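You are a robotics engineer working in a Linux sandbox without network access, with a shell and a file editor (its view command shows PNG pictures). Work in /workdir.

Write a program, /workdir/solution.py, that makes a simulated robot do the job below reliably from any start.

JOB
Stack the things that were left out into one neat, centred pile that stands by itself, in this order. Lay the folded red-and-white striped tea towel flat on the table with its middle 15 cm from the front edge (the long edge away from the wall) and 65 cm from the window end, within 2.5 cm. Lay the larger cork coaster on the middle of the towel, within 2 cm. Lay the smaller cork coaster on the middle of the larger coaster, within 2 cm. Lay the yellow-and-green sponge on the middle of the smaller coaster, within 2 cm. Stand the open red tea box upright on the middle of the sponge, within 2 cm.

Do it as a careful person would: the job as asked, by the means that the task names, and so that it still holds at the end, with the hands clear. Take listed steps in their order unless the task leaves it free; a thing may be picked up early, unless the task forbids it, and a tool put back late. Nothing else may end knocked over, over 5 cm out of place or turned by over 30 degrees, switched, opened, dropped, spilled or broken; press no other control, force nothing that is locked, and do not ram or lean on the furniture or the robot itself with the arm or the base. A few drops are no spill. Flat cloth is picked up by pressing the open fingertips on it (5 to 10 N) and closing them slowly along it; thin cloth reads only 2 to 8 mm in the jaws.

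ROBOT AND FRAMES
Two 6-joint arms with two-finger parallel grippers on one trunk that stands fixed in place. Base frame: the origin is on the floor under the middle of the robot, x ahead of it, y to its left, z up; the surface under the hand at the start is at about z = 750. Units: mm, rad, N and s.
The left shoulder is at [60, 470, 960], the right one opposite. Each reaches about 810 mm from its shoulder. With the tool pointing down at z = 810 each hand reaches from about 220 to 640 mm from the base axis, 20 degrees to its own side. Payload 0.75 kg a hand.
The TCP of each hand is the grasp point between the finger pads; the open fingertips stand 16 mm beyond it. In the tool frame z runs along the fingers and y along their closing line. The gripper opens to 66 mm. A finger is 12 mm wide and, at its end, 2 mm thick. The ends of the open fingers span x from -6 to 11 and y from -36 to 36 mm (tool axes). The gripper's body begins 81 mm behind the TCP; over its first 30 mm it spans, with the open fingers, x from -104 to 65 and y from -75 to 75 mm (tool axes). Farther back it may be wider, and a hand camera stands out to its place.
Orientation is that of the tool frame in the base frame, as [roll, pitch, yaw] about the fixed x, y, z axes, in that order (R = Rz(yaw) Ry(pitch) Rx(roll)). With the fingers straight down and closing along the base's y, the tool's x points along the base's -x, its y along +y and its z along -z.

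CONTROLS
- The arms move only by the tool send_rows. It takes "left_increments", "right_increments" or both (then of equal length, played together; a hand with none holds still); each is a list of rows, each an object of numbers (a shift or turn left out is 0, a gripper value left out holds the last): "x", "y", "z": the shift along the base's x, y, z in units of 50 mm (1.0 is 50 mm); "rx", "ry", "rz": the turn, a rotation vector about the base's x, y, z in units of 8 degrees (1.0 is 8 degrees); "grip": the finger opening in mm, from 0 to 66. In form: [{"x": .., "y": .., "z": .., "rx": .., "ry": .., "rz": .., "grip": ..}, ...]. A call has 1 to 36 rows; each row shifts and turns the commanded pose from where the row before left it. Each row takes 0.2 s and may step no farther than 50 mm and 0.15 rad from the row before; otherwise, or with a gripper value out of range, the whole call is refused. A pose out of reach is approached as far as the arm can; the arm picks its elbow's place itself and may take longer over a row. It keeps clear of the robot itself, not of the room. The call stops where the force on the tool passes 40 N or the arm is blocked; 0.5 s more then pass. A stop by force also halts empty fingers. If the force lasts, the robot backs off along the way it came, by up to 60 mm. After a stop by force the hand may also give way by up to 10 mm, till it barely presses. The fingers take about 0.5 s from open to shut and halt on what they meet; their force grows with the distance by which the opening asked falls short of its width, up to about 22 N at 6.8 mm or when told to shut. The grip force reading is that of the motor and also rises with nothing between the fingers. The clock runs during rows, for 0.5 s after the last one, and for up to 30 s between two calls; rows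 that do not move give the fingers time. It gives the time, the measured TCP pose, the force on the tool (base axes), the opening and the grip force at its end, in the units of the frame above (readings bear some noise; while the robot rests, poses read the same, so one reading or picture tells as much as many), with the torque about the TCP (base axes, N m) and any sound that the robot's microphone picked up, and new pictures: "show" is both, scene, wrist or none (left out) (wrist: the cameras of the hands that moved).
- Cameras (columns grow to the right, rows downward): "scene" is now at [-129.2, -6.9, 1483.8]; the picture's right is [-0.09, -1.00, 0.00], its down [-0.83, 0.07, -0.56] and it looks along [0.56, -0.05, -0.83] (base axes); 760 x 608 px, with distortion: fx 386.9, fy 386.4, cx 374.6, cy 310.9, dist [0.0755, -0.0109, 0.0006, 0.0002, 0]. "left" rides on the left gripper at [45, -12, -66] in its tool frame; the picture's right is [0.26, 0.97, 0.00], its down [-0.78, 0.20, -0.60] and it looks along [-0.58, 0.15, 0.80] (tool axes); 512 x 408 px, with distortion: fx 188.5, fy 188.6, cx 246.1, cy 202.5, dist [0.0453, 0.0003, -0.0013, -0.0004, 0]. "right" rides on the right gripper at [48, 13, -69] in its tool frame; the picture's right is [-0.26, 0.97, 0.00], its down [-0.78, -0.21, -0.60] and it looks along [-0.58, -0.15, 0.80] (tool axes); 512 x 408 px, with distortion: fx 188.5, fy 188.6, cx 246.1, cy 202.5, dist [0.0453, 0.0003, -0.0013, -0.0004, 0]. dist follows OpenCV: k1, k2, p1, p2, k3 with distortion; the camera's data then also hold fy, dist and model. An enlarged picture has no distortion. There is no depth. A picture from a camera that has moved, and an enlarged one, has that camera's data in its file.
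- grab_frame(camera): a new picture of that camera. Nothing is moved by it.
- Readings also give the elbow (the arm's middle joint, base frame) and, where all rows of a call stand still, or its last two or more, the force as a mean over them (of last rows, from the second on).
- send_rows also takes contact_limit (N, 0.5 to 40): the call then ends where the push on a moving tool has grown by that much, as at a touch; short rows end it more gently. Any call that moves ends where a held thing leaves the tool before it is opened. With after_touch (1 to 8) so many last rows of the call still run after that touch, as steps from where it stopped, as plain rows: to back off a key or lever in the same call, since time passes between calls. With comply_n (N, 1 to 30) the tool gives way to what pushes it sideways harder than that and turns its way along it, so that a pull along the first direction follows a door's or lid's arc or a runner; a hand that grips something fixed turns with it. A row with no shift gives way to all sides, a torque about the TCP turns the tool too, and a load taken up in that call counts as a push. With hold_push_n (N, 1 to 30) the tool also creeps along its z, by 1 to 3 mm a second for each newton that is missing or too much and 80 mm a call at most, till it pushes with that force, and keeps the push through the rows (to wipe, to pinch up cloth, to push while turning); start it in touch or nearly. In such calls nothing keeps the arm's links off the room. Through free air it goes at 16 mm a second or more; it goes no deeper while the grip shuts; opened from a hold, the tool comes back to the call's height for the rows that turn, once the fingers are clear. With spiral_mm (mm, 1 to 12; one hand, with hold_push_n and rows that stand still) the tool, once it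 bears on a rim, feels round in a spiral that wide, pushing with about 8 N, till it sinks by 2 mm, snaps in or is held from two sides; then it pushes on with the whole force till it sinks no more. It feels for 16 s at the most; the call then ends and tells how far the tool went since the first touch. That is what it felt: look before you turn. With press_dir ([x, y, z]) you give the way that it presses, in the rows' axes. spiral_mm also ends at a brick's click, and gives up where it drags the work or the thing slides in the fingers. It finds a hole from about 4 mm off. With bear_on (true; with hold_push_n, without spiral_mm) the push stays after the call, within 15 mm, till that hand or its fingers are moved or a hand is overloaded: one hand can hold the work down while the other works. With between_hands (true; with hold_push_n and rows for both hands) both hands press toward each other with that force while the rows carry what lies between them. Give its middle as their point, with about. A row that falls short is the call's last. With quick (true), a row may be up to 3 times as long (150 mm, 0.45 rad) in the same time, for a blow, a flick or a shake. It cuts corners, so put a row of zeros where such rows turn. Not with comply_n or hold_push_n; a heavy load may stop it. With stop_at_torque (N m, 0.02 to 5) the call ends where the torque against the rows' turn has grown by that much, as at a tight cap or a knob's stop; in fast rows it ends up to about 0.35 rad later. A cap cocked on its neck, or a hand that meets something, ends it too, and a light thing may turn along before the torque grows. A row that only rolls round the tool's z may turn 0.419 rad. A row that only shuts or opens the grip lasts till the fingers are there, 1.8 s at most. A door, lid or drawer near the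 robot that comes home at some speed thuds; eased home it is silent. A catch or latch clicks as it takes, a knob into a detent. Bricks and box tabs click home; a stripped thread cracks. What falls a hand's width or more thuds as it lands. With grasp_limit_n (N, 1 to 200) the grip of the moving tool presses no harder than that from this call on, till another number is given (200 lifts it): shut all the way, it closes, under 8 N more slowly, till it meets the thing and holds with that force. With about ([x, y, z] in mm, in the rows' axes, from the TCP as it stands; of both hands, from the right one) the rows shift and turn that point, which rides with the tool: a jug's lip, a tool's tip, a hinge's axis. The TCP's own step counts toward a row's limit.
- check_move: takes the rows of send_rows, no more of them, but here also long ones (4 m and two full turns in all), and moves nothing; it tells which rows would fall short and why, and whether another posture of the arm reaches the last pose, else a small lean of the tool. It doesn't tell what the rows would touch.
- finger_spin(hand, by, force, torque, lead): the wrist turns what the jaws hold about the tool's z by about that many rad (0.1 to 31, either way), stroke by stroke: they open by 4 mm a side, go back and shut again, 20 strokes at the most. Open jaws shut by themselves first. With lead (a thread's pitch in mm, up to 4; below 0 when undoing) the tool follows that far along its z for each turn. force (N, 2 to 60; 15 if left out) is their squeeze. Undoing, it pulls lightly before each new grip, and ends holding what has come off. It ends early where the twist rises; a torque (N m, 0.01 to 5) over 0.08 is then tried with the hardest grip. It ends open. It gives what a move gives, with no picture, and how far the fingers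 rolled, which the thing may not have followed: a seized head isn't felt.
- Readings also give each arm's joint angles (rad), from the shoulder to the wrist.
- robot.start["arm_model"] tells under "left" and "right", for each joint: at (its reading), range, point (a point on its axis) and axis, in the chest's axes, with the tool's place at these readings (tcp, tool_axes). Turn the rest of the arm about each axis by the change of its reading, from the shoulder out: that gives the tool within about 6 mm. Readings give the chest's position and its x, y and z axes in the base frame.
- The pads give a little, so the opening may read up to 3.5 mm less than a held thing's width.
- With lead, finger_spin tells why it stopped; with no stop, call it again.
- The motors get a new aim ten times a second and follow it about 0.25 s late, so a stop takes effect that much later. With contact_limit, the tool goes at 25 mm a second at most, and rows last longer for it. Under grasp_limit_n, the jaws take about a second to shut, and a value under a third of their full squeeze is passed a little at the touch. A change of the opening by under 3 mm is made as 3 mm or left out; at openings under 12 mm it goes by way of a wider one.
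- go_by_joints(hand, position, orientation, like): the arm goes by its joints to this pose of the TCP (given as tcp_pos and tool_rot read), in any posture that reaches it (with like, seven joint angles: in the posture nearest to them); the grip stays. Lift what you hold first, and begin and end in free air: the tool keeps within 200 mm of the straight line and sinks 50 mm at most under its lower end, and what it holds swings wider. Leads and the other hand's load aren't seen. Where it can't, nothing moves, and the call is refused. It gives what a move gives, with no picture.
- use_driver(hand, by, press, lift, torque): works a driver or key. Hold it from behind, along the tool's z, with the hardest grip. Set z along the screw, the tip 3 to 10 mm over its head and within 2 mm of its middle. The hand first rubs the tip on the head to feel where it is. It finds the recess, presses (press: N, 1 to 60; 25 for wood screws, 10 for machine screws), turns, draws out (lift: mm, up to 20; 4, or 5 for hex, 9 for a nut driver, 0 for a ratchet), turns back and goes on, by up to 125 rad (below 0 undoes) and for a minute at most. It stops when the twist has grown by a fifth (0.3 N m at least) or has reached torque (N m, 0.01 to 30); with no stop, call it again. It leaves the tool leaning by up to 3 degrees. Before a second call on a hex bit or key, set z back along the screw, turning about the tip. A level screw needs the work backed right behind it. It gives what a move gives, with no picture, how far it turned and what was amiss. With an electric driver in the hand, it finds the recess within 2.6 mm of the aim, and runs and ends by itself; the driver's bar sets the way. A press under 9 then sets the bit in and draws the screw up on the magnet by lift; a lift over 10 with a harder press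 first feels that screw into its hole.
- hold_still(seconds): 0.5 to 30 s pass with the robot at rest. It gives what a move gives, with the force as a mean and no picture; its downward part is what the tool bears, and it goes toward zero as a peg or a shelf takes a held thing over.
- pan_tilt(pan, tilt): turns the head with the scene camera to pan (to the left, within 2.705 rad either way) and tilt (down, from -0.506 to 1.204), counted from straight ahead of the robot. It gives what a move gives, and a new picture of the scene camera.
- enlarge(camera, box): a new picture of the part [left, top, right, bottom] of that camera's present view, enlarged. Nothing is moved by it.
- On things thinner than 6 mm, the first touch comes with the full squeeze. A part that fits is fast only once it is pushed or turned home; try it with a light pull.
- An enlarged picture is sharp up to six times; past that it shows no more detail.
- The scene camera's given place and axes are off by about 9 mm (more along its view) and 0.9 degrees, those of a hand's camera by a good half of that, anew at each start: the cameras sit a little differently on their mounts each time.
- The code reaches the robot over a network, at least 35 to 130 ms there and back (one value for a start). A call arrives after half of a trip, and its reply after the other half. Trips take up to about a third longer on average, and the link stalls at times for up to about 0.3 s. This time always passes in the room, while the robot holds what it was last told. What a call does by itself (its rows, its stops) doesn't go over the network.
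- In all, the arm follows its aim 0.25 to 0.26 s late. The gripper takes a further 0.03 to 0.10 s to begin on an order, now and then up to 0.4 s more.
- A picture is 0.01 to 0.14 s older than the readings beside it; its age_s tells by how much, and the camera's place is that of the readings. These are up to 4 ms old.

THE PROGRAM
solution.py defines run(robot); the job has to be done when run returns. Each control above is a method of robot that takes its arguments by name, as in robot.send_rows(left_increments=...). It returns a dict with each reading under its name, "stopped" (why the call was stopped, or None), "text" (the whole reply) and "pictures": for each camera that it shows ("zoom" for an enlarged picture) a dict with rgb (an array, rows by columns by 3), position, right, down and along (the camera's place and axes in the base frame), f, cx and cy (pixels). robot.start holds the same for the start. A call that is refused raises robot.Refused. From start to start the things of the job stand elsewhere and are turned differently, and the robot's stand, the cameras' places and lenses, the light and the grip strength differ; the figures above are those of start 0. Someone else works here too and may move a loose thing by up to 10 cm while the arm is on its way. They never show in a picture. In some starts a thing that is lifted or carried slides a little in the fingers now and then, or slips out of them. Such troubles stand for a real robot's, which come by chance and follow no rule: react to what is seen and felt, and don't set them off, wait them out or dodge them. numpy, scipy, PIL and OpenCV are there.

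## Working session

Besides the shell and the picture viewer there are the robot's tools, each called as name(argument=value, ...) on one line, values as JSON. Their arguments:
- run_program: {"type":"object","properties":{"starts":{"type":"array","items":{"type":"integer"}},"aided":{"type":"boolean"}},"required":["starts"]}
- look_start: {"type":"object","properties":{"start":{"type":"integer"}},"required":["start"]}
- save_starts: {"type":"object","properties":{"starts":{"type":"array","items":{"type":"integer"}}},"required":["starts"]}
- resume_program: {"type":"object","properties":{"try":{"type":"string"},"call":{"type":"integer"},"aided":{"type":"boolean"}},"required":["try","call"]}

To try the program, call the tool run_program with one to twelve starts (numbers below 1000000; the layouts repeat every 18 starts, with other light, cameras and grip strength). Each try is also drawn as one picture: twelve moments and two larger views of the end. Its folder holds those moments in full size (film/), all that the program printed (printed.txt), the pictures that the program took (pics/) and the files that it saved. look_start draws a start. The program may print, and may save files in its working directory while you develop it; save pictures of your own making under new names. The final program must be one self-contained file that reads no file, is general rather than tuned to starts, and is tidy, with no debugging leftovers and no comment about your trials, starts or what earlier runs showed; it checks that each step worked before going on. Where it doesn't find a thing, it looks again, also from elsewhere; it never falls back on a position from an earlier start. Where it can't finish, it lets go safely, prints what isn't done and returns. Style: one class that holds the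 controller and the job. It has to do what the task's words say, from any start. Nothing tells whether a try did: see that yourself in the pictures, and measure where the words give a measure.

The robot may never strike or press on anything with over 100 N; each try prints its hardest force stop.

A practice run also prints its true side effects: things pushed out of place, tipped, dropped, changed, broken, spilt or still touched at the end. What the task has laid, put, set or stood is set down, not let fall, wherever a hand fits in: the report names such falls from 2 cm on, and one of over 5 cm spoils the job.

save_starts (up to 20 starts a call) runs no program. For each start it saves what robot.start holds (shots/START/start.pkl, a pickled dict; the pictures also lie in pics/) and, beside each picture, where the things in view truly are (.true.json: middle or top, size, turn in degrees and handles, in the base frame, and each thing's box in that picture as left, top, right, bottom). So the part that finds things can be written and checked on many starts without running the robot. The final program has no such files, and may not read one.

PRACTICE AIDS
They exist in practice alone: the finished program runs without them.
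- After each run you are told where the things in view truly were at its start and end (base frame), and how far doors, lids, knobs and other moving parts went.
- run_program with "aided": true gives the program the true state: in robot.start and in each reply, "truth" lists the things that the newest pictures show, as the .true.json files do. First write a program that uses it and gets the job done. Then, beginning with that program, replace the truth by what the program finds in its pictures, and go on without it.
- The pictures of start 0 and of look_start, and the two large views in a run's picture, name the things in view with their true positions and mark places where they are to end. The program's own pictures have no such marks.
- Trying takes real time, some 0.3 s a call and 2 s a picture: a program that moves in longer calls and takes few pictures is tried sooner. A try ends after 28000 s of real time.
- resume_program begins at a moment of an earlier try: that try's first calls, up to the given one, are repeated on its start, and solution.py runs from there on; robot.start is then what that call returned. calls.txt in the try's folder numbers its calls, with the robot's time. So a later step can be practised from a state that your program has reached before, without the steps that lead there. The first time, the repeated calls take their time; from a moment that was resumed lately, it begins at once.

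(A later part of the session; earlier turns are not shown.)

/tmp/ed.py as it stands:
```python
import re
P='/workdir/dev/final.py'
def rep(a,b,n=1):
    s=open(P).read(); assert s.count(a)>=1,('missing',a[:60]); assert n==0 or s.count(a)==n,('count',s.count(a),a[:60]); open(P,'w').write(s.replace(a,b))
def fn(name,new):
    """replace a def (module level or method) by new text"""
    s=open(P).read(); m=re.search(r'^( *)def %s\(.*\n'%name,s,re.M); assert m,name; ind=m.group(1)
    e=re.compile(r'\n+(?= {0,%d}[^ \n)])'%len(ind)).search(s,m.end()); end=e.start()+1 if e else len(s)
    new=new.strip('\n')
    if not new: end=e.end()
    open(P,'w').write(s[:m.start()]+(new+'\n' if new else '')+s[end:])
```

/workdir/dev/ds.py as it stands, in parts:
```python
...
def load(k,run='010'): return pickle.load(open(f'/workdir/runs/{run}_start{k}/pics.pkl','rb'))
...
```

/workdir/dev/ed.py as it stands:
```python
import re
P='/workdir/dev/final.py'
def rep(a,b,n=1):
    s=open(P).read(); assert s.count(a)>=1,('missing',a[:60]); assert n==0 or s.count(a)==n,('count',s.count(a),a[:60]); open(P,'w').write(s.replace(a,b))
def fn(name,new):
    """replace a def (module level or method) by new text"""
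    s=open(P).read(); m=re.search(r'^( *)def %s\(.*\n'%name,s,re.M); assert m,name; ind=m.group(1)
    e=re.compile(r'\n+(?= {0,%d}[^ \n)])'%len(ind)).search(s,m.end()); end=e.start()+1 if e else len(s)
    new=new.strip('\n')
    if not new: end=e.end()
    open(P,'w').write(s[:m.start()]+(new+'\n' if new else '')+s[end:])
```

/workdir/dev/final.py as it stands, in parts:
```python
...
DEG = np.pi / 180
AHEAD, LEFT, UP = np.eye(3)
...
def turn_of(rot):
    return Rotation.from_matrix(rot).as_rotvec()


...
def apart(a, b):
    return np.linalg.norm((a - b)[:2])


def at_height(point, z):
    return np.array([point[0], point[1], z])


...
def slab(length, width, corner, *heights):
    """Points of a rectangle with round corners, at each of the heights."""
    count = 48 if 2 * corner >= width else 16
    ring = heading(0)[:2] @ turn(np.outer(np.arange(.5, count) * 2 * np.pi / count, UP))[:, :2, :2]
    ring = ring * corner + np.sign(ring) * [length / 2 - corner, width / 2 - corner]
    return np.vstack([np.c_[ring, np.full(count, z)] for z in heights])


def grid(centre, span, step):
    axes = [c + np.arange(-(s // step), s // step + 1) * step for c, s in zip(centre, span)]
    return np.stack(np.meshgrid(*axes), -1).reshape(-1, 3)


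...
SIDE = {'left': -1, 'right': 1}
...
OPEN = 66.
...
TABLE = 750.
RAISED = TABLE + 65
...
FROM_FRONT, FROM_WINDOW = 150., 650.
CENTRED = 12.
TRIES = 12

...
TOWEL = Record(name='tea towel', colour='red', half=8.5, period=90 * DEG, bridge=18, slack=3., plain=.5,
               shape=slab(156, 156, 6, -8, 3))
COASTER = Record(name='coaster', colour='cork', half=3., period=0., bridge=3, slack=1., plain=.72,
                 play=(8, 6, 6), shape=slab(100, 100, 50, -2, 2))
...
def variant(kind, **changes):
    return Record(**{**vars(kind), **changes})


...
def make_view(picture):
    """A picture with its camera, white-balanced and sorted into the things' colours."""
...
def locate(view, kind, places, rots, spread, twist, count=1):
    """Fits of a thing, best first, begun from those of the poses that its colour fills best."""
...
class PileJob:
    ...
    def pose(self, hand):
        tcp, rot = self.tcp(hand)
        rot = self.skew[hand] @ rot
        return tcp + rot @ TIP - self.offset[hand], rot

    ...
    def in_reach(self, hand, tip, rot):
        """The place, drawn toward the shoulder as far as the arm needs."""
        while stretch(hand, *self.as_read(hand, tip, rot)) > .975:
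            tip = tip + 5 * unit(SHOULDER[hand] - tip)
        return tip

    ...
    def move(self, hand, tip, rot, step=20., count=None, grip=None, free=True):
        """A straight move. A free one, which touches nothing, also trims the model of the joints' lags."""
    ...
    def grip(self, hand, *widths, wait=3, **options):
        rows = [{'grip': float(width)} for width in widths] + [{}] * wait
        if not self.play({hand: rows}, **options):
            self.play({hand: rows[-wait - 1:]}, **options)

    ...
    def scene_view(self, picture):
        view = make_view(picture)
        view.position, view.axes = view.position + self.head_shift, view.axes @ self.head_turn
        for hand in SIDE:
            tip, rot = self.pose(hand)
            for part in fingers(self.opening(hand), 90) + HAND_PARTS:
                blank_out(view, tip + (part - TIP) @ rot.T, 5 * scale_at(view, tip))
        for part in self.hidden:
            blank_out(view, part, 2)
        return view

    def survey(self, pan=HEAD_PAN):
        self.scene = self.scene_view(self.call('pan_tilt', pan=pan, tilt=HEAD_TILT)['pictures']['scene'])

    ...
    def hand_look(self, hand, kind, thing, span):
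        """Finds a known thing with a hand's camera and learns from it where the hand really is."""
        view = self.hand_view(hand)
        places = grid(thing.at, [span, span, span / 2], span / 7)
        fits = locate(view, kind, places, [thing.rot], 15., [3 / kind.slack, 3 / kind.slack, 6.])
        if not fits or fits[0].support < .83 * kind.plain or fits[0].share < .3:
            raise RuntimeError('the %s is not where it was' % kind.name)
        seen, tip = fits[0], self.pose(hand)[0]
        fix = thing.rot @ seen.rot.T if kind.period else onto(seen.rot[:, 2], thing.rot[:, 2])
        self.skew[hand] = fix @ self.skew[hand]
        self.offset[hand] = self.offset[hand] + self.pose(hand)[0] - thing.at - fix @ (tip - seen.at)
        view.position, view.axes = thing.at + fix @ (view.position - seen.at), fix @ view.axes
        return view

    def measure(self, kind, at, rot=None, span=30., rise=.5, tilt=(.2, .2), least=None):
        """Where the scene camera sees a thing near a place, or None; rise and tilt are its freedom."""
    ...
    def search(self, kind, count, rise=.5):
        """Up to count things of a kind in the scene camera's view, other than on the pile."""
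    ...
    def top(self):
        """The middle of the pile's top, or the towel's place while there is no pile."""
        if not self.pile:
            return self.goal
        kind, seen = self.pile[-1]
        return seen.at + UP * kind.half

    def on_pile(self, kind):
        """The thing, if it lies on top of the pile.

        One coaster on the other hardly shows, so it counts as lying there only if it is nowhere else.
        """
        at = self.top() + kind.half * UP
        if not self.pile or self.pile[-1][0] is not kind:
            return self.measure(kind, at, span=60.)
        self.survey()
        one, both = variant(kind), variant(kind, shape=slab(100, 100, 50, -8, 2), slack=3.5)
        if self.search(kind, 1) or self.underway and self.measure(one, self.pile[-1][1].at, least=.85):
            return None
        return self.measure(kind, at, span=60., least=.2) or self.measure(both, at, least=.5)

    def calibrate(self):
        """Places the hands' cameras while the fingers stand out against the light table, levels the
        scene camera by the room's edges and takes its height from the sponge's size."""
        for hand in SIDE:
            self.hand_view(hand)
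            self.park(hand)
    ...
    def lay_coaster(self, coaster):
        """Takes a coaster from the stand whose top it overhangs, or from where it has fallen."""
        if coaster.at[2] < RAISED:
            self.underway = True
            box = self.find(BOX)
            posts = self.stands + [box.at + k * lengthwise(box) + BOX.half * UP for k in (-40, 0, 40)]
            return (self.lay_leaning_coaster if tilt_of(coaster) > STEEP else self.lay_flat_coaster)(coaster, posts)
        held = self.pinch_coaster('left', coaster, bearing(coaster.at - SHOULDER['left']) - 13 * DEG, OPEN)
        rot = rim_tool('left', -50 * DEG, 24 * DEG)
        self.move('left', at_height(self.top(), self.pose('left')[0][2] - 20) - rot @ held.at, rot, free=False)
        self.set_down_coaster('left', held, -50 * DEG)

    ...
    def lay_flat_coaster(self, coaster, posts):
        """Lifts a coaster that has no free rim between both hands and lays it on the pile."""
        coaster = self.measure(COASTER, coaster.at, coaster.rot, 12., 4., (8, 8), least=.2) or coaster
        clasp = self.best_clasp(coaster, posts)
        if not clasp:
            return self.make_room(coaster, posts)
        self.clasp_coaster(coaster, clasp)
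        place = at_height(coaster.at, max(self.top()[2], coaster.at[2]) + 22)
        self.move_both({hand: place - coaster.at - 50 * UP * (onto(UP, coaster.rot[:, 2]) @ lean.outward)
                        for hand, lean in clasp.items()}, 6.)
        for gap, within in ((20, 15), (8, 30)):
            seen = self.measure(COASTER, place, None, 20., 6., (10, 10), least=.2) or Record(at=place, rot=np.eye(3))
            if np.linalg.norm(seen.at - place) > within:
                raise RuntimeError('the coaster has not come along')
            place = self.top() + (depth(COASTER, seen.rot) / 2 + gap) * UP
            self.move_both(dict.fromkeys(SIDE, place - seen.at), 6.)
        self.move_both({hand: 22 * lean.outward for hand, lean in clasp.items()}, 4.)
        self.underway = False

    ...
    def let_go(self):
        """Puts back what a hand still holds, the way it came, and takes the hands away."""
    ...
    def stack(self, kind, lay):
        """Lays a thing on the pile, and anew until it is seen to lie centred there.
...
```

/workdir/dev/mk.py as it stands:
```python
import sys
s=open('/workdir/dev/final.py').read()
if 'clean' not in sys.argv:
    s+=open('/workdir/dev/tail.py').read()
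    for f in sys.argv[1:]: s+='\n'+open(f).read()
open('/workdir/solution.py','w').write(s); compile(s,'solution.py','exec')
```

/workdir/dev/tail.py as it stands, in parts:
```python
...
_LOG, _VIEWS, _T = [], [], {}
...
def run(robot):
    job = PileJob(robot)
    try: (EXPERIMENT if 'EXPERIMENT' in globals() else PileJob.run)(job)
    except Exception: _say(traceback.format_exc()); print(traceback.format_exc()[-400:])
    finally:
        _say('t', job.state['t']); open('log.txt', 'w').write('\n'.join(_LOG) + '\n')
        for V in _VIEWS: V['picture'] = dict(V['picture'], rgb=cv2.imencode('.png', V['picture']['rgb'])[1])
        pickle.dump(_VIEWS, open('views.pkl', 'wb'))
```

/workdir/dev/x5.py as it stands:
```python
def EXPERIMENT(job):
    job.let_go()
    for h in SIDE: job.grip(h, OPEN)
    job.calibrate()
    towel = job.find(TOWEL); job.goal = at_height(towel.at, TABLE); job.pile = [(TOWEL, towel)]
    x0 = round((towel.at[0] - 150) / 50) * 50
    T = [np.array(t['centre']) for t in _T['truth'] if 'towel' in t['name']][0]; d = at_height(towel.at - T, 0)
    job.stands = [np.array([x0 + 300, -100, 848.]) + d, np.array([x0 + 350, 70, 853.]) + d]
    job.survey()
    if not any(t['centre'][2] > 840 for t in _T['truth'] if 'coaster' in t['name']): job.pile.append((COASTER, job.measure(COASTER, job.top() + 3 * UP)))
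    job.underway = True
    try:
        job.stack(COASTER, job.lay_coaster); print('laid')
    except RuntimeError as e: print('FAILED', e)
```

```bash
cd /workdir/dev; cat > /tmp/e.py <<'E'
from ed import *
rep("""        self.skew[hand] = fix @ self.skew[hand]
        self.offset[hand] =""", """        if np.linalg.norm(turn_of(fix @ self.skew[hand])) > 13 * DEG:
            raise RuntimeError('the %s does not lie as it seemed to' % kind.name)
        self.skew[hand] = fix @ self.skew[hand]
        self.offset[hand] =""")
fn('on_pile', '''    def on_pile(self, kind):
        """The thing, if it lies on top of the pile.

        One coaster on the other hardly shows, so it counts as lying there only if it is nowhere else;
        where the two have one round outline, they are taken as centred on each other.
        """
        at = self.top() + kind.half * UP
        if not self.pile or self.pile[-1][0] is not kind:
            return self.measure(kind, at, span=60.)
        self.survey()
        one, both = variant(kind), variant(kind, shape=slab(100, 100, 50, -8, 2), slack=CENTRED / 2)
        if self.search(kind, 1) or self.underway and self.measure(one, self.pile[-1][1].at, least=.85):
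            return None
        upper = self.measure(kind, at, span=60., least=.2)
        pair = (not upper or apart(upper.at, at) >= CENTRED) and self.measure(both, at)
        if pair:
            self.pile[-1] = kind, Record(at=pair.at - 2 * kind.half * UP, rot=pair.rot)
        return pair or upper
''')
rep("""        if coaster.at[2] < RAISED:
            self.underway = True
""", """        if coaster.at[2] < RAISED:
            self.underway |= apart(coaster.at, self.top()) > BORNE
""")
rep("""CENTRED = 12.
""", """CENTRED, BORNE = 12., 40.
""")
rep("""        coaster = self.measure(COASTER, coaster.at, coaster.rot, 12., 4., (8, 8), least=.2) or coaster
""", """        freedom = 4., (8, 8)
        if apart(coaster.at, self.top()) < BORNE:
            coaster, freedom = Record(at=at_height(coaster.at, self.top()[2] + COASTER.half), rot=np.eye(3)), ()
        coaster = self.measure(COASTER, coaster.at, coaster.rot, 12., *freedom, least=.2) or coaster
""")
rep("""max(self.top()[2], coaster.at[2]) + 22)""", """max(self.top()[2] + 22, coaster.at[2] + 40))""")
rep("""        for hand in SIDE:
            tip, rot = self.pose(hand)
            if tip[2] < 920:
                self.move(hand, self.in_reach(hand, tip - 45""", """        for hand in sorted(SIDE, key=lambda hand: -self.pose(hand)[0][2]):
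            tip, rot = self.pose(hand)
            if tip[2] < 920:
                self.move(hand, self.in_reach(hand, tip - 45""")
E
PYTHONPATH=. python3 /tmp/e.py; diff final_v7.py final.py | head -80; cat ds.py | head -40; cat margins.py
```

```text
180c180
< CENTRED = 12.
---
> CENTRED, BORNE = 12., 40.
648a649,650
>         if np.linalg.norm(turn_of(fix @ self.skew[hand])) > 13 * DEG:
>             raise RuntimeError('the %s does not lie as it seemed to' % kind.name)
734c736,737
<         One coaster on the other hardly shows, so it counts as lying there only if it is nowhere else.
---
>         One coaster on the other hardly shows, so it counts as lying there only if it is nowhere else;
>         where the two have one round outline, they are taken as centred on each other.
740c743
<         one, both = variant(kind), variant(kind, shape=slab(100, 100, 50, -8, 2), slack=3.5)
---
>         one, both = variant(kind), variant(kind, shape=slab(100, 100, 50, -8, 2), slack=CENTRED / 2)
743c746,750
<         return self.measure(kind, at, span=60., least=.2) or self.measure(both, at, least=.5)
---
>         upper = self.measure(kind, at, span=60., least=.2)
>         pair = (not upper or apart(upper.at, at) >= CENTRED) and self.measure(both, at)
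>         if pair:
>             self.pile[-1] = kind, Record(at=pair.at - 2 * kind.half * UP, rot=pair.rot)
>         return pair or upper
909c916
<             self.underway = True
---
>             self.underway |= apart(coaster.at, self.top()) > BORNE
1041c1048,1051
<         coaster = self.measure(COASTER, coaster.at, coaster.rot, 12., 4., (8, 8), least=.2) or coaster
---
>         freedom = 4., (8, 8)
>         if apart(coaster.at, self.top()) < BORNE:
>             coaster, freedom = Record(at=at_height(coaster.at, self.top()[2] + COASTER.half), rot=np.eye(3)), ()
>         coaster = self.measure(COASTER, coaster.at, coaster.rot, 12., *freedom, least=.2) or coaster
1046c1056
<         place = at_height(coaster.at, max(self.top()[2], coaster.at[2]) + 22)
---
>         place = at_height(coaster.at, max(self.top()[2] + 22, coaster.at[2] + 40))
1161c1171
<         for hand in SIDE:
---
>         for hand in sorted(SIDE, key=lambda hand: -self.pose(hand)[0][2]):
import pickle, numpy as np, cv2, glob
STARTS=[18,21,25,26,28,30,32,33,35]
def load(k,run='010'): return pickle.load(open(f'/workdir/runs/{run}_start{k}/pics.pkl','rb'))
def sheet(ims,cols,w,out='/workdir/pics/s.png',labels=None):
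    o=[]
    for i,im in enumerate(ims):
        if im.ndim==2: im=np.dstack([im]*3)
        im=np.ascontiguousarray(im.astype(np.uint8)); h=int(im.shape[0]*w/im.shape[1]); im=cv2.resize(im,(w,h),interpolation=cv2.INTER_AREA if w<im.shape[1] else cv2.INTER_CUBIC)
        if labels: cv2.putText(im,str(labels[i]),(3,12),0,.42,(255,255,0),1,cv2.LINE_AA)
        o.append(im)
    h=max(i.shape[0] for i in o); rows=(len(o)+cols-1)//cols; W=np.zeros((h*rows,w*cols,3),np.uint8)
    for k,im in enumerate(o): W[(k//cols)*h:(k//cols)*h+im.shape[0],(k%cols)*w:(k%cols+1)*w]=im
    cv2.imwrite(out,W[...,::-1])
import glob,re,sys,collections,numpy as np
D=collections.defaultdict(list)
for f in sorted(sum((glob.glob(f'/workdir/runs/{a}*/log.txt') for a in sys.argv[1:]),[])):
    ctx='calib'; r=f.split('/')[-2][9:]
    if r=='87': continue
    for l in open(f):
        if l.startswith('=='): ctx=l.split()[1]
        m=re.match(r' v\d+ (measure|look) (tea towel|coaster|sponge|tea box) (.*)',l)
        if m:
            s=re.search(r'sup ([\d.]+) sh ([\d.]+)',m.group(3))
            D[(ctx,m.group(1),m.group(2))].append((float(s.group(2)),float(s.group(1)),r) if s else (0,0,r))
for k,v in D.items():
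    ok=sorted(x for x in v if x[0]); print(k,len(v),'none',[x[2] for x in v if not x[0]][:8],'min sh',ok[:2],'min sup',min(x[1] for x in ok))
```

```bash
cd /workdir/dev; cat > /tmp/t.py <<'E'
import re,glob,pickle,sys,numpy as np,cv2
sys.path.insert(0,'/workdir/dev')
from final import *
both=variant(COASTER, shape=slab(100, 100, 50, -8, 2), slack=6.)
out=[]
for f in sorted(glob.glob('/workdir/runs/0[2-5]*/log.txt')):
    if int(f.split('/')[3][:3])<27: continue
    L=open(f).read().split('\n'); ctx=''; V=None
    for l in L:
        if l.startswith('=='): ctx=l.split()[1]
        m=re.match(r' v(\d+) measure coaster exp \[(.*?)\] (None|<\[(.*?)\].*?>)(?: TRUE.*)?',l)
        if m and ctx=='let_go':
            e=np.array(m[2].split(),float)
            if not 775<e[2]<777 or e[0]>480: continue
            V=V or pickle.load(open(f.replace('log.txt','views.pkl'),'rb')); W=V[int(m[1])]
            if 'cam' not in W: continue
            p=dict(W['picture'],rgb=cv2.imdecode(W['picture']['rgb'],1)); v=make_view(p); v.position,v.axes=W['cam']
            r=locate(v,both,grid(e,[30,30,0],4.),[np.eye(3)],[20,20,.5],[.2,.2,10.])
            d=apart(np.array(m[4].split(),float),e) if m[4] else -1
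            T=[np.array(t['centre']) for t in W['truth'] or [] if 'coaster' in t['name']]
            out.append((d,r[0].share if r else 0,apart(*T) if len(T)==2 else -1,f.split('/')[3]))
out.sort()
print(' | '.join('%.0f %.2f T%.0f %s'%(a,b,c,d.replace('start','')) for a,b,c,d in out))
E
python3 /tmp/t.py
```

```text
-1 0.88 T92 047_9 | -1 0.98 T3 056_87 | -1 0.99 T-1 049_78 | -1 0.99 T5 058_15 | -1 1.00 T2 058_13 | -1 1.00 T2 046_58 | -1 1.00 T4 058_0 | -1 1.00 T5 044_25 | -1 1.00 T5 044_25 | -1 1.00 T5 044_25 | -1 1.00 T5 044_25 | -1 1.00 T5 044_25 | -1 1.00 T5 044_25 | -1 1.00 T5 044_25 | -1 1.00 T7 048_9 | -1 1.00 T7 048_9 | -1 1.00 T7 048_9 | -1 1.00 T7 048_9 | -1 1.00 T7 048_9 | -1 1.00 T7 048_9 | -1 1.00 T7 048_9 | -1 1.00 T7 048_9 | -1 1.00 T7 048_9 | -1 1.00 T7 048_9 | -1 1.00 T7 048_9 | -1 1.00 T7 048_9 | -1 1.00 T7 048_9 | -1 1.00 T7 048_9 | -1 1.00 T7 048_9 | -1 1.00 T7 048_9 | -1 1.00 T7 048_9 | -1 1.00 T7 048_9 | -1 1.00 T180 027_54 | -1 1.00 T180 027_54 | -1 1.00 T180 027_54 | -1 1.00 T180 027_54 | -1 1.00 T180 027_54 | -1 1.00 T180 027_54 | -1 1.00 T180 027_54 | -1 1.00 T180 027_54 | -1 1.00 T180 027_54 | -1 1.00 T180 027_54 | 1 0.98 T3 056_87 | 1 1.00 T-1 049_78 | 1 1.00 T2 058_13 | 1 1.00 T2 046_58 | 2 0.88 T92 047_9 | 2 0.99 T3 056_87 | 2 1.00 T6 058_3 | 2 0.99 T5 058_15 | 2 1.00 T4 058_0 | 2 1.00 T-1 028_66 | 2 1.00 T-1 049_80 | 3 0.99 T-1 028_70 | 3 1.00 T-1 030_74 | 3 0.99 T6 058_3 | 3 1.00 T-1 054_88 | 3 1.00 T-1 049_84 | 3 1.00 T-1 049_79 | 3 1.00 T-1 057_100 | 3 1.00 T-1 057_91 | 4 1.00 T-1 054_89 | 4 1.00 T-1 057_99 | 4 1.00 T-1 049_77 | 4 1.00 T-1 049_83 | 4 1.00 T-1 029_71 | 5 1.00 T-1 029_69 | 5 0.99 T-1 054_85 | 5 1.00 T-1 028_65 | 5 0.96 T6 055_87 | 5 1.00 T-1 057_92 | 5 1.00 T-1 030_76 | 5 1.00 T-1 057_94 | 5 1.00 T-1 029_73 | 5 1.00 T-1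 054_90 | 5 1.00 T146 040_54 | 5 1.00 T-1 028_67 | 5 1.00 T-1 054_86 | 6 1.00 T-1 030_82 | 6 0.54 T58 046_58 | 6 1.00 T-1 029_81 | 7 1.00 T-1 029_72 | 7 1.00 T5 044_25 | 7 1.00 T5 044_25 | 7 1.00 T-1 028_69 | 7 0.99 T-1 057_93 | 8 1.00 T146 040_54 | 8 0.54 T58 046_58 | 8 0.99 T-1 028_68 | 10 1.00 T11 039_55 | 14 1.00 T5 058_3 | 16 0.85 T13 055_87 | 18 1.00 T-1 032_75 | 20 1.00 T218 032_75 | 20 0.69 T-1 029_82 | 20 0.69 T-1 029_82 | 20 0.69 T-1 029_82 | 20 0.69 T-1 029_82 | 20 0.69 T-1 029_82 | 21 1.00 T-1 032_75 | 21 1.00 T212 052_8 | 22 1.00 T218 032_75 | 23 1.00 T212 052_8
```

```bash
cd /workdir/dev; cat > /tmp/e.py <<'E'
from ed import *
rep("and self.measure(both, at)\n", "and self.measure(both, at, least=.8)\n")
E
PYTHONPATH=. python3 /tmp/e.py; python3 mk.py x5.py; grep -n -A4 'opening in row' ../runs/058_start3/log.txt | cut -c1-100
```

```text
36:== opening in row 4 of 13
37- #42 grip l [447.6 2.3 902.4] F [9. -9. -7.] op 0.0 16.8 [52 29 109 -2 -29 84]
38-!! move RuntimeError('the left hand has lost its hold')
39-== let_go
40- #43 move l [426.6 32.4 949. ] [2.5 -4.4 30. ] F [8. -12. -7.] op 0.0 16.4 [52 18 119 -3 -31 85]
--
98:== opening in row 11 of 13
99- #98 grip l [370.7 62.5 901.6] F [4. -6. -11.] op 0.0 16.3 [61 16 129 23 -35 69]
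100-!! move RuntimeError('the left hand has lost its hold')
101-== let_go
102- #99 move l [345.9 90.5 943.1] [1.9 -3.6 23.5] F [7. -11. -7.] op 0.0 16.0 [63 5 137 27 -35 66]
```

resume_program(try="058_start13", call=46, aided=true)

```text
start 13: the program ran to its end; ended at 136 s after 73 calls; force stops 0; side effects: mat was dropped, not set down; coaster was let fall 9 cm into its place; picture: runs/059_start13/film.png
truly, at the start (base frame, mm): folded tea towel middle [404.0, 159.0, 758.0], turned 0.0 degrees; table top [630.0, 150.0, 750.0], turned -90.0 degrees; coaster middle [550.0, -100.0, 848.0], turned -90.0 degrees; coaster middle [600.0, 70.0, 853.0], turned -90.0 degrees; sponge middle [597.0, 293.0, 766.0]; tea box middle [320.0, -222.0, 789.0], turned -90.0 degrees; mug middle [560.0, -82.0, 797.0], turned 90.0 degrees; milk jug middle [618.0, 70.0, 800.0], turned 0.0 degrees
truly, at the end (base frame, mm): folded tea towel middle [401.0, 47.0, 758.0], turned 0.0 degrees; table top [630.0, 150.0, 750.0], turned -90.0 degrees; coaster middle [399.0, 51.0, 770.0], turned -81.0 degrees; coaster middle [600.0, 70.0, 853.0], turned -90.0 degrees; sponge middle [597.0, 293.0, 766.0]; tea box middle [320.0, -222.0, 789.0], turned -90.0 degrees; mug middle [570.0, 445.0, 797.0], turned 110.0 degrees; tall glass middle [590.0, 550.0, 825.0], turned -90.0 degrees; pint glass middle [570.0, 661.0, 825.0], turned -90.0 degrees; cocoa biscuit middle [605.0, -459.0, 761.0], turned -90.0 degrees; cocoa biscuit middle [605.0, -511.0, 761.0], turned -86.0 degrees
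truly, parts that move: window handle turns from 0 (shut) to 90 (open) degrees: 0 at the start, 0 to 0 on the way, 0 at the end
laid
```

```bash
cd /workdir; grep -v 'move \|swing_to\|grip' runs/059_start13/log.txt | tail -32 | cut -c1-190; cat runs/059_start13/printed.txt | tail; ls runs/059_start13
```

```text
 v32 measure coaster exp [411.5 52.2 770.2] <[409.2 48.4 770. ] yaw -1 tilt 0.1 sup 0.98 sh 0.98> TRUE [400.0, 55.0, 770.0] yaw -80.0 tilt 0
== clasp_coaster <[409.2 48.4 770. ] yaw -1 tilt 0.1 sup 0.98 sh 0.98> l out [0. 1.] z [0. -37.5 -92.7] w 12 r out [0. -1.] z [19.3 37.5 -90.7] w 12
== point_at left <[409.2 48.4 770. ] yaw -1 tilt 0.1 sup 0.98 sh 0.98> [409.2 110.4 770. ]
 v33 look coaster off [-7.6 8.1 -4.3] skew [-1.4 -0.3 0. ] sup 0.99 sh 0.99 mount 0.67 [-2.9 -2.3 2.6]
 v34 look coaster off [-8.4 8.2 -4.2] skew [-1. -0.5 -0. ] sup 0.98 sh 0.80 mount 0.67 [-2.9 -2.3 2.6]
== point_at right <[409.2 48.4 770. ] yaw -1 tilt 0.1 sup 0.98 sh 0.98> [409.2 -13.6 770.1]
 v35 look coaster off [-12.6 14.7 -0.1] skew [-0.5 2. -0. ] sup 1.00 sh 0.90 mount 0.69 [-1. -2.1 7.1]
 v36 look coaster off [-15.3 16.3 2.7] skew [0.3 2.7 0. ] sup 0.99 sh 0.84 mount 0.69 [-1. -2.1 7.1]
 #55 both l [412.7 102.1 765.1] [3.5 2.7 2.2] F [-11. 16. 9.]
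 #55 both r [412.7 -4.8 763.3] [3.4 -2.2 3.2] F [-10. -18. 7.]
 #56 both l [412.9 99.9 765.1] [3.7 2. 2.2] F [-14. 16. 9.]
 #56 both r [413.1 -3.1 763.4] [3.8 -2. 3.3] F [-10. -19. 7.]
 #57 both l [413. 99.5 765.2] [3.8 3. 2.3] F [-10. 14. 8.]
 #57 both r [413.4 -1.5 763.4] [4.1 -1.9 3.3] F [-11. -20. 8.]
 #58 both l [413.3 99.4 764.8] [4.1 4.4 1.9] F [-11. 17. 9.]
 #58 both r [413.8 -1.1 762.9] [4.5 -3. 2.8] F [-13. -22. 9.]
 #59 both l [413.2 99.3 764.5] [4. 5.8 1.6] F [-13. 18. 10.]
 #59 both r [414.4 -1.1 762.6] [5.1 -4.4 2.5] F [-13. -25. 10.]
 #60 both l [412.6 97.3 802. ] [3.4 3.8 -1. ] F [-0. 6. -9.]
 #60 both r [413. -2.7 796.4] [3.8 -5.9 -3.5] F [-2. -8. -10.]
 v37 measure coaster exp [409.2 48.4 810. ] <[409.2 48. 805.1] yaw -3 tilt 2.7 sup 0.97 sh 0.57> TRUE [402.0, 55.0, 802.0] yaw -81.0 tilt 3
 #62 both l [411.3 94.1 785.1] [3.4 4.8 -2.1] F [-11. 16. 4.]
 #62 both r [411.7 -6.5 780.6] [3.7 -5.5 -3.6] F [2. -0. 4.]
 v38 measure coaster exp [408. 43.8 789.3] <[409. 44.3 787.5] yaw -1 tilt 1.8 sup 0.97 sh 0.57> TRUE [401.0, 51.0, 786.0] yaw -81.0 tilt 2
 #64 both l [410.4 92.3 774.5] [3.3 3.6 -2.2] F [3. 2. 6.]
 #64 both r [411.3 -8.1 769.2] [4.4 -6.5 -4.5] F [-0. -4. 4.]
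 #65 both l [409.3 109.3 778.4] [2.2 -1.3 1.6] F [14. -11. -7.]
 #65 both r [408.5 -22.7 776.1] [1.4 0.6 2.3] F [12. 17. -8.]
== let_go
 v39 measure tea towel exp [408. 43.8 758.7] <[410.5 41.5 758.7] yaw -0 tilt 0.8 sup 0.85 sh 0.85> TRUE [401.0, 47.0, 758.0] yaw 0.0 tilt 0
 v40 measure coaster exp [408. 43.8 770.2] <[408.4 44.1 770. ] yaw -2 tilt 0.1 sup 0.98 sh 0.98> TRUE [399.0, 51.0, 770.0] yaw -81.0 tilt 0
t 135.3
laid
calls.txt
film
film.png
log.txt
pics
printed.txt
solution.py
views.pkl
```

```bash
cd /workdir; grep -v 'move \|swing_to\|grip' runs/059_start13/log.txt | head -42 | cut -c1-170
```

```text
== let_go
 v6 measure sponge exp [607.9 287.7 755. ] <[606.5 285.8 755.8] yaw 90 tilt 0.0 sup 0.99 sh 0.99> TRUE [597.0, 293.0, 766.0] yaw None tilt None
head [-0.8 -6.4 0.3] [0. 0. 10.2]
 v8 measure tea towel exp [409.6 44.4 758.7] <[408. 43.8 758.7] yaw 0 tilt 0.4 sup 0.86 sh 0.86> TRUE [399.0, 49.0, 758.0] yaw 0.0 tilt 0
 v11 measure coaster exp [621.3 65.3 844.3] <[611.4 63.3 851.2] yaw -3 tilt 0.1 sup 1.00 sh 1.00> TRUE [600.0, 70.0, 853.0] yaw -90.0 tilt 0
 v12 measure coaster exp [621.3 65.3 844.3] <[609.7 63.1 849.3] yaw 41 tilt 96.5 sup 1.00 sh 1.00> TRUE [600.0, 70.0, 853.0] yaw -90.0 tilt 0
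 measure_fallen <[621.3 65.3 844.3] yaw -0 tilt 0.4 sup 1.00 sh 1.00> -> [611.4 63.3 851.2] n [-0.2 -0. 100. ] hover 0
 v13 measure coaster exp [556.7 -441. 839.4] None TRUE [600.0, 70.0, 853.0] yaw -90.0 tilt 0
 v14 measure coaster exp [556.7 -441. 839.4] None TRUE [600.0, 70.0, 853.0] yaw -90.0 tilt 0
 measure_fallen <[556.7 -441. 839.4] yaw 1 tilt 16.6 sup 0.79 sh 0.79> -> None
 v15 measure coaster exp [697. 329.7 829.1] None TRUE [600.0, 70.0, 853.0] yaw -90.0 tilt 0
 v16 measure coaster exp [697. 329.7 829.1] None TRUE [600.0, 70.0, 853.0] yaw -90.0 tilt 0
 measure_fallen <[697. 329.7 829.1] yaw 4 tilt 77.3 sup 0.63 sh 0.63> -> None
 v18 measure coaster exp [621.1 65.3 844.3] <[611.4 63.3 851.2] yaw -3 tilt 0.1 sup 1.00 sh 1.00> TRUE [600.0, 70.0, 853.0] yaw -90.0 tilt 0
 v19 measure coaster exp [621.1 65.3 844.3] <[609.7 63.1 849.4] yaw 42 tilt 96.5 sup 1.00 sh 1.00> TRUE [600.0, 70.0, 853.0] yaw -90.0 tilt 0
 measure_fallen <[621.1 65.3 844.3] yaw -0 tilt 0.4 sup 1.00 sh 1.00> -> [611.4 63.3 851.2] n [-0.1 0. 100. ] hover 0
 v20 measure coaster exp [565.7 -446.4 830.7] None TRUE [600.0, 70.0, 853.0] yaw -90.0 tilt 0
 v21 measure coaster exp [565.7 -446.4 830.7] None TRUE [600.0, 70.0, 853.0] yaw -90.0 tilt 0
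 measure_fallen <[565.7 -446.4 830.7] yaw 1 tilt 14.7 sup 0.76 sh 0.76> -> None
 v22 measure coaster exp [696.9 329.8 828.9] None TRUE [600.0, 70.0, 853.0] yaw -90.0 tilt 0
 v23 measure coaster exp [696.9 329.8 828.9] None TRUE [600.0, 70.0, 853.0] yaw -90.0 tilt 0
 measure_fallen <[696.9 329.8 828.9] yaw 4 tilt 76.8 sup 0.63 sh 0.63> -> None
 v25 measure coaster exp [620.4 68.8 846. ] <[612. 66.9 851.9] yaw -11 tilt 0.1 sup 1.00 sh 1.00> TRUE [600.0, 70.0, 853.0] yaw -90.0 tilt 0
 v26 measure coaster exp [620.4 68.8 846. ] <[610.3 66.9 850.1] yaw 34 tilt 96.7 sup 1.00 sh 1.00> TRUE [600.0, 70.0, 853.0] yaw -90.0 tilt 0
 measure_fallen <[620.4 68.8 846. ] yaw -1 tilt 0.8 sup 1.00 sh 1.00> -> [612. 66.9 851.9] n [-0.2 -0.1 100. ] hover 0
 v27 measure coaster exp [414.9 53.6 763.7] <[409.3 52. 767.2] yaw 44 tilt 71.8 sup 0.98 sh 0.98> TRUE [400.0, 55.0, 770.0] yaw -80.0 tilt 0
 v28 measure coaster exp [414.9 53.6 763.7] <[411.5 52.2 768.3] yaw -158 tilt 0.4 sup 0.98 sh 0.98> TRUE [400.0, 55.0, 770.0] yaw -80.0 tilt 0
 measure_fallen <[414.9 53.6 763.7] yaw 48 tilt 71.5 sup 1.00 sh 1.00> -> [411.5 52.2 768.3] n [-0.4 0.6 100. ] hover 0
== lay_coaster <[411.5 52.2 768.3] yaw -158 tilt 0.4 sup 0.98 sh 0.98>
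 v31 measure tea box exp [331.3 -229.4 788.8] <[331.3 -229.7 788.6] yaw 90 tilt 0.1 sup 0.88 sh 0.88> TRUE [320.0, -222.0, 789.0] yaw -90.0 tilt 0
== lay_flat_coaster <[411.5 52.2 768.3] yaw -158 tilt 0.4 sup 0.98 sh 0.98>
 v32 measure coaster exp [411.5 52.2 770.2] <[409.2 48.4 770. ] yaw -1 tilt 0.1 sup 0.98 sh 0.98> TRUE [400.0, 55.0, 770.0] yaw -80.0 tilt 0
== clasp_coaster <[409.2 48.4 770. ] yaw -1 tilt 0.1 sup 0.98 sh 0.98> l out [0. 1.] z [0. -37.5 -92.7] w 12 r out [0. -1.] z [19.3 37.5 -90.7] w 12
== point_at left <[409.2 48.4 770. ] yaw -1 tilt 0.1 sup 0.98 sh 0.98> [409.2 110.4 770. ]
 v33 look coaster off [-7.6 8.1 -4.3] skew [-1.4 -0.3 0. ] sup 0.99 sh 0.99 mount 0.67 [-2.9 -2.3 2.6]
 v34 look coaster off [-8.4 8.2 -4.2] skew [-1. -0.5 -0. ] sup 0.98 sh 0.80 mount 0.67 [-2.9 -2.3 2.6]
== point_at right <[409.2 48.4 770. ] yaw -1 tilt 0.1 sup 0.98 sh 0.98> [409.2 -13.6 770.1]
 v35 look coaster off [-12.6 14.7 -0.1] skew [-0.5 2. -0. ] sup 1.00 sh 0.90 mount 0.69 [-1. -2.1 7.1]
 v36 look coaster off [-15.3 16.3 2.7] skew [0.3 2.7 0. ] sup 0.99 sh 0.84 mount 0.69 [-1. -2.1 7.1]
 #55 both l [412.7 102.1 765.1] [3.5 2.7 2.2] F [-11. 16. 9.]
 #55 both r [412.7 -4.8 763.3] [3.4 -2.2 3.2] F [-10. -18. 7.]
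 #56 both l [412.9 99.9 765.1] [3.7 2. 2.2] F [-14. 16. 9.]
```

```bash
cd /workdir/dev; cat > /tmp/e.py <<'E'
from ed import *
rep("max(self.top()[2] + 22, coaster.at[2] + 40))", "max(self.top()[2], coaster.at[2]) + 22)")
E
PYTHONPATH=. python3 /tmp/e.py
cat > x5b.py <<'E'
def EXPERIMENT(job):
    job.let_go()
    for h in SIDE: job.grip(h, OPEN)
    job.calibrate()
    towel = job.find(TOWEL); job.goal = at_height(towel.at, TABLE); job.pile = [(TOWEL, towel)]
    x0 = round((towel.at[0] - 150) / 50) * 50
    T = [np.array(t['centre']) for t in _T['truth'] if 'towel' in t['name']][0]; d = at_height(towel.at - T, 0)
    job.stands = [np.array([x0 + 300, -100, 848.]) + d, np.array([x0 + 350, 70, 853.]) + d]
    job.survey()
    C = [np.array(t['centre'], float) for t in _T['truth'] if 'coaster' in t['name']]
    if not any(c[2] > 840 for c in C): job.pile.append((COASTER, Record(at=at_height(min(C, key=lambda c: apart(c, T)) + d, 770.), rot=np.eye(3))))
    job.underway = True
    first, find = [job.on_pile(COASTER)], job.find
    job.find = lambda kind: first.pop() if kind is COASTER and first and first[0] else find(kind)
    try:
        job.stack(COASTER, job.lay_coaster); print('laid')
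    except RuntimeError as e: print('FAILED', e)
E
python3 mk.py x5b.py; sed -n 98,102p ../runs/058_start3/calls.txt | cut -c1-150
```

```text
98 137.8 s send_rows
99 140.0 s send_rows
100 143.3 s go_by_joints
101 143.4 s enlarge
102 144.6 s pan_tilt
```

resume_program(try="058_start3", call=100, aided=true)

```text
start 3: the program ran to its end; ended at 282 s after 107 calls; force stops 0; side effects: none; picture: runs/060_start3/film.png
truly, at the start (base frame, mm): folded tea towel middle [375.0, 234.0, 758.0], turned -168.0 degrees; table top [630.0, 150.0, 750.0], turned -90.0 degrees; coaster middle [550.0, -100.0, 848.0], turned -90.0 degrees; coaster middle [600.0, 70.0, 853.0], turned -90.0 degrees; sponge middle [616.0, 193.0, 766.0]; tea box middle [370.0, -247.0, 789.0], turned -90.0 degrees; mug middle [560.0, -82.0, 797.0], turned 90.0 degrees; blue ice cream ball middle [613.0, -220.0, 779.0], turned -10.0 degrees; green ice cream ball middle [631.0, -188.0, 779.0], turned -50.0 degrees; milk jug middle [618.0, 70.0, 800.0], turned 0.0 degrees; mug middle [570.0, 445.0, 797.0], turned 110.0 degrees; blue ice cream ball middle [630.0, -208.0, 767.0], turned 110.0 degrees; small bowl middle [650.0, -220.0, 773.0], turned -90.0 degrees; green ice cream ball middle [650.0, -220.0, 767.0], turned -90.0 degrees; green ice cream ball middle [668.0, -188.0, 779.0], turned -90.0 degrees; green ice cream ball middle [649.0, -245.0, 767.0], turned -50.0 degrees
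truly, at the end (base frame, mm): folded tea towel middle [398.0, 57.0, 758.0], turned 180.0 degrees; table top [630.0, 150.0, 750.0], turned -90.0 degrees; coaster middle [382.0, 63.0, 776.0], turned -179.0 degrees; coaster middle [378.0, 68.0, 770.0], turned -88.0 degrees; sponge middle [616.0, 193.0, 766.0]; tea box middle [389.0, -199.0, 789.0], turned -93.0 degrees; mug middle [570.0, 445.0, 797.0], turned 110.0 degrees; paper straw middle [572.0, 631.0, 858.0], turned -84.0 degrees; tall glass middle [590.0, 550.0, 825.0], turned -90.0 degrees; cocoa biscuit middle [605.0, -459.0, 761.0], turned -90.0 degrees; cocoa biscuit middle [605.0, -511.0, 761.0], turned -86.0 degrees; pint glass middle [569.0, 661.0, 825.0], turned -90.0 degrees; side plate middle [625.0, -485.0, 760.0], turned -90.0 degrees; cocoa biscuit middle [645.0, -459.0, 761.0], turned -94.0 degrees
laid
```

```bash
cd /workdir; grep -v 'move \|swing_to\|grip' runs/060_start3/log.txt | grep -v 'None' | cut -c1-170 | head -90
```

```text
== let_go
head [-0.7 -3.1 -7.4] [0. 0. 0.8]
 v8 measure tea towel exp [400.8 44.5 758.6] <[400.4 43. 758.5] yaw 1 tilt 0.3 sup 0.55 sh 0.55> TRUE [397.0, 48.0, 758.0] yaw 180.0 tilt 0
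 v11 measure coaster exp [444.7 -23.5 778.7] <[451. -24.1 767.9] yaw 27 tilt 76.4 sup 0.98 sh 0.98> TRUE [451.0, -17.0, 770.0] yaw -172.0 tilt 180
 v12 measure coaster exp [444.7 -23.5 778.7] <[453. -24.1 769.4] yaw 178 tilt 0.1 sup 0.98 sh 0.98> TRUE [451.0, -17.0, 770.0] yaw -172.0 tilt 180
 measure_fallen <[444.7 -23.5 778.7] yaw 7 tilt 80.9 sup 0.98 sh 0.98> -> [453. -24.1 769.4] n [-0.2 0. 100. ] hover 0
 v14 measure coaster exp [444.1 -23.5 779.4] <[451. -24.1 768. ] yaw 20 tilt 76.4 sup 0.98 sh 0.98> TRUE [451.0, -17.0, 770.0] yaw -172.0 tilt 180
 v15 measure coaster exp [444.1 -23.5 779.4] <[453. -24.1 769.4] yaw -176 tilt 0.1 sup 0.98 sh 0.98> TRUE [451.0, -17.0, 770.0] yaw -172.0 tilt 180
 measure_fallen <[444.1 -23.5 779.4] yaw 8 tilt 80.9 sup 0.96 sh 0.96> -> [453. -24.1 769.4] n [-0.2 0.1 100. ] hover 0
== lay_coaster <[453. -24.1 769.4] yaw -176 tilt 0.1 sup 0.98 sh 0.98>
 v17 measure tea box exp [392.8 -207.2 788.9] <[391.5 -206.7 789. ] yaw 86 tilt 0.1 sup 0.90 sh 0.90> TRUE [389.0, -199.0, 789.0] yaw -93.0 tilt 0
== lay_flat_coaster <[453. -24.1 769.4] yaw -176 tilt 0.1 sup 0.98 sh 0.98>
 v18 measure coaster exp [453. -24.1 769.4] <[453.1 -24.1 769.3] yaw 176 tilt 0.2 sup 0.98 sh 0.98> TRUE [451.0, -17.0, 770.0] yaw -172.0 tilt 180
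== clasp_coaster <[453.1 -24.1 769.3] yaw 176 tilt 0.2 sup 0.98 sh 0.98> l out [0.7 0.7] z [13.4 -42.8 -89.4] w 3 r out [-0.7 -0.7] z [61.9 13.1 -77.5] w 2
== point_at left <[453.1 -24.1 769.3] yaw 176 tilt 0.2 sup 0.98 sh 0.98> [496.9 19.7 769.3]
 v19 look coaster off [-2.4 10. -10.4] skew [-0.2 3. -0. ] sup 1.00 sh 0.64 mount 0.66 [-0.3 -1.2 9.5]
 v20 look coaster off [-11.9 6.9 -3.5] skew [-1.8 4.8 -0. ] sup 0.99 sh 0.73 mount 0.66 [-0.3 -1.2 9.5]
== point_at right <[453.1 -24.1 769.3] yaw 176 tilt 0.2 sup 0.98 sh 0.98> [409.2 -68. 769.3]
 v21 look coaster off [11.1 -10.4 -3.8] skew [-0. -1.5 0. ] sup 1.00 sh 0.78 mount 0.69 [5.8 3.1 -3.8]
 v22 look coaster off [10. -5.4 -0.8] skew [1.3 -0.2 -0. ] sup 0.98 sh 0.68 mount 0.69 [5.8 3.1 -3.8]
 #41 both l [488.9 12.6 762.4] [-0.3 0.7 -3. ] F [4. -2. 4.]
 #41 both r [416.9 -60.9 756.7] [-0.1 -0.7 0.3] F [-9. -12. 6.]
 #42 both l [488.7 12.6 762. ] [0.6 1.7 -3.4] F [6. -4. 4.]
 #42 both r [418.4 -59.2 756.2] [0.4 -0.1 -0.2] F [-8. -13. 6.]
 #43 both l [487.4 11.7 761.4] [0.3 1.9 -4. ] F [3. 0. 3.]
 #43 both r [419.1 -58.9 755.6] [0. -0.8 -0.8] F [-8. -13. 6.]
 #44 both l [487.5 12.2 760.9] [1.5 3.3 -4.4] F [-2. 5. 4.]
 #44 both r [419.4 -58.7 754.1] [-0.7 -1.6 -2.2] F [-11. -16. 6.]
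 #45 both l [487.6 12.4 760.6] [2.7 4.6 -4.7] F [5. 1. 4.]
 #45 both r [419.8 -58.5 754.1] [-1.4 -2.4 -2.2] F [-10. -17. 6.]
 #46 both l [490.7 10.6 792.1] [5.7 2.8 1.1] F [3. 1. -9.]
 #46 both r [420.5 -59.2 779.6] [-0.7 -3.1 -2.3] F [7. 11. -10.]
 v23 measure coaster exp [453.1 -24.1 795. ] <[456.6 -24.8 794.8] yaw -3 tilt 2.7 sup 1.00 sh 0.39> TRUE [453.0, -18.0, 797.0] yaw -173.0 tilt 177
 #48 both l [415.5 97. 790.7] [4.6 3.5 -0.7] F [13. -8. -8.]
 #48 both r [344.1 27.9 779.5] [-3. -1.8 -2.8] F [-8. -21. 4.]
 v24 measure coaster exp [382.4 61. 795.2] <[362.2 59.7 807.2] yaw -4 tilt 17.4 sup 0.83 sh 0.37> TRUE [377.0, 69.0, 796.0] yaw -174.0 tilt 178
 #50 both l [441.5 99.7 775.8] [10.2 5. 2.1] F [-8. 12. 5.]
 #50 both r [364.5 35.5 772.2] [-2.9 4.2 7.4] F [-12. -20. 11.]
 #51 both l [448.8 108.4 775.2] [2.1 -1.9 1.5] F [-11. 7. 5.]
 #51 both r [353.6 18.6 774.5] [1.7 2.7 9.7] F [7. 17. -5.]
== let_go
 v25 measure tea towel exp [400.4 43. 758.5] <[396.6 39. 758.5] yaw 1 tilt 0.6 sup 0.61 sh 0.61> TRUE [394.0, 48.0, 758.0] yaw 179.0 tilt 0
 v28 measure coaster exp [378.6 57. 776. ] <[399.8 63.7 776. ] yaw 5 tilt 0.0 sup 0.99 sh 0.55> TRUE [378.0, 66.0, 770.0] yaw -88.0 tilt 0
== lay_coaster <[399.8 63.7 776. ] yaw 5 tilt 0.0 sup 0.99 sh 0.55>
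 v31 measure tea box exp [392.9 -207.2 788.9] <[391.6 -206.8 789. ] yaw 87 tilt 0.2 sup 0.87 sh 0.87> TRUE [389.0, -199.0, 789.0] yaw -93.0 tilt 0
== lay_flat_coaster <[399.8 63.7 776. ] yaw 5 tilt 0.0 sup 0.99 sh 0.55>
 v32 measure coaster exp [399.8 63.7 776. ] <[399.7 63.7 776. ] yaw -1 tilt 0.0 sup 0.99 sh 0.53> TRUE [399.0, 71.0, 776.0] yaw -177.0 tilt 180
== clasp_coaster <[399.7 63.7 776. ] yaw -1 tilt 0.0 sup 0.99 sh 0.53> l out [0. 1.] z [0. -37.5 -92.7] w 12 r out [0. -1.] z [0. 37.5 -92.7] w 12
== point_at left <[399.7 63.7 776. ] yaw -1 tilt 0.0 sup 0.99 sh 0.53> [399.7 125.7 776. ]
 v33 look coaster off [-5.7 4.7 -5.9] skew [-1.6 3.4 -0. ] sup 0.99 sh 0.99 mount 0.67 [-0.3 -0.1 9.1]
 v34 look coaster off [-11.3 3.3 -1.3] skew [-2.5 4.2 -0. ] sup 0.96 sh 0.57 mount 0.67 [-0.3 -0.1 9.1]
== point_at right <[399.7 63.7 776. ] yaw -1 tilt 0.0 sup 0.99 sh 0.53> [399.7 1.7 776. ]
 v35 look coaster off [-2.5 -0.6 -5. ] skew [1. -1.2 0. ] sup 0.99 sh 0.98 mount 0.69 [5.8 3.1 -3.8]
 v36 look coaster off [0.1 2.2 -3.2] skew [1.4 -2.2 0. ] sup 0.96 sh 0.54 mount 0.69 [5.8 3.1 -3.8]
 #88 both l [401.5 113.3 763.7] [1.7 -1.5 0.7] F [-10. 9. 4.]
 #88 both r [403.7 10.4 765.9] [3.9 -2.3 2.9] F [-15. -19. 6.]
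 #89 both l [401.9 113.2 763.3] [2.1 -0.1 0.3] F [-8. 9. 6.]
 #89 both r [403.7 11.1 765.7] [3.9 -3. 2.8] F [-16. -22. 7.]
 #90 both l [401.8 113.5 762.7] [2.1 1.7 -0.3] F [-12. 14. 4.]
 #90 both r [404.3 11.4 765.1] [4.5 -4.2 2.2] F [-17. -23. 7.]
 #91 both l [402.2 113.7 762.2] [2.5 3.4 -0.8] F [-12. 15. 6.]
 #91 both r [405.2 11.6 764.4] [5.4 -5.4 1.5] F [-18. -26. 8.]
 #92 both l [404. 113. 784.2] [4.1 2.7 -0.8] F [4. 2. -9.]
 #92 both r [406.1 11. 782.1] [6.2 -6. -2.8] F [2. -4. -9.]
 v37 measure coaster exp [399.7 63.7 798. ] <[397. 62.4 797.3] yaw 1 tilt 3.7 sup 0.95 sh 0.34> TRUE [401.0, 70.0, 792.0] yaw -177.0 tilt 178
 #94 both l [384.2 109.6 780.9] [2.8 4.7 -2.4] F [14. -6. -8.]
 #94 both r [386.9 7.7 783.8] [5.6 -4.1 0.5] F [18. 15. -6.]
 v38 measure coaster exp [378.6 57. 795.6] <[377.6 60.8 796.9] yaw -5 tilt 3.9 sup 0.92 sh 0.34> TRUE [381.0, 67.0, 791.0] yaw -177.0 tilt 179
 #96 both l [386.7 104.6 770.4] [4.3 3.6 0.3] F [-9. 15. 8.]
 #96 both r [386.6 2.4 767.2] [4.2 -5.5 -2.9] F [4. 0. 5.]
 #97 both l [384.2 122. 770.9] [1.8 -1. 0.8] F [12. -10. -7.]
 #97 both r [383.9 -12.6 773.2] [1.5 1.2 3. ] F [14. 16. -7.]
== let_go
 v39 measure tea towel exp [396.6 39. 758.5] <[400.3 47.7 758.5] yaw 1 tilt 0.6 sup 0.61 sh 0.61> TRUE [398.0, 57.0, 758.0] yaw 180.0 tilt 0
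 v42 measure coaster exp [382.3 65.7 776. ] <[382.9 55.9 776. ] yaw 2 tilt 0.0 sup 0.92 sh 0.42> TRUE [382.0, 63.0, 776.0] yaw -179.0 tilt 180
t 281.6
```

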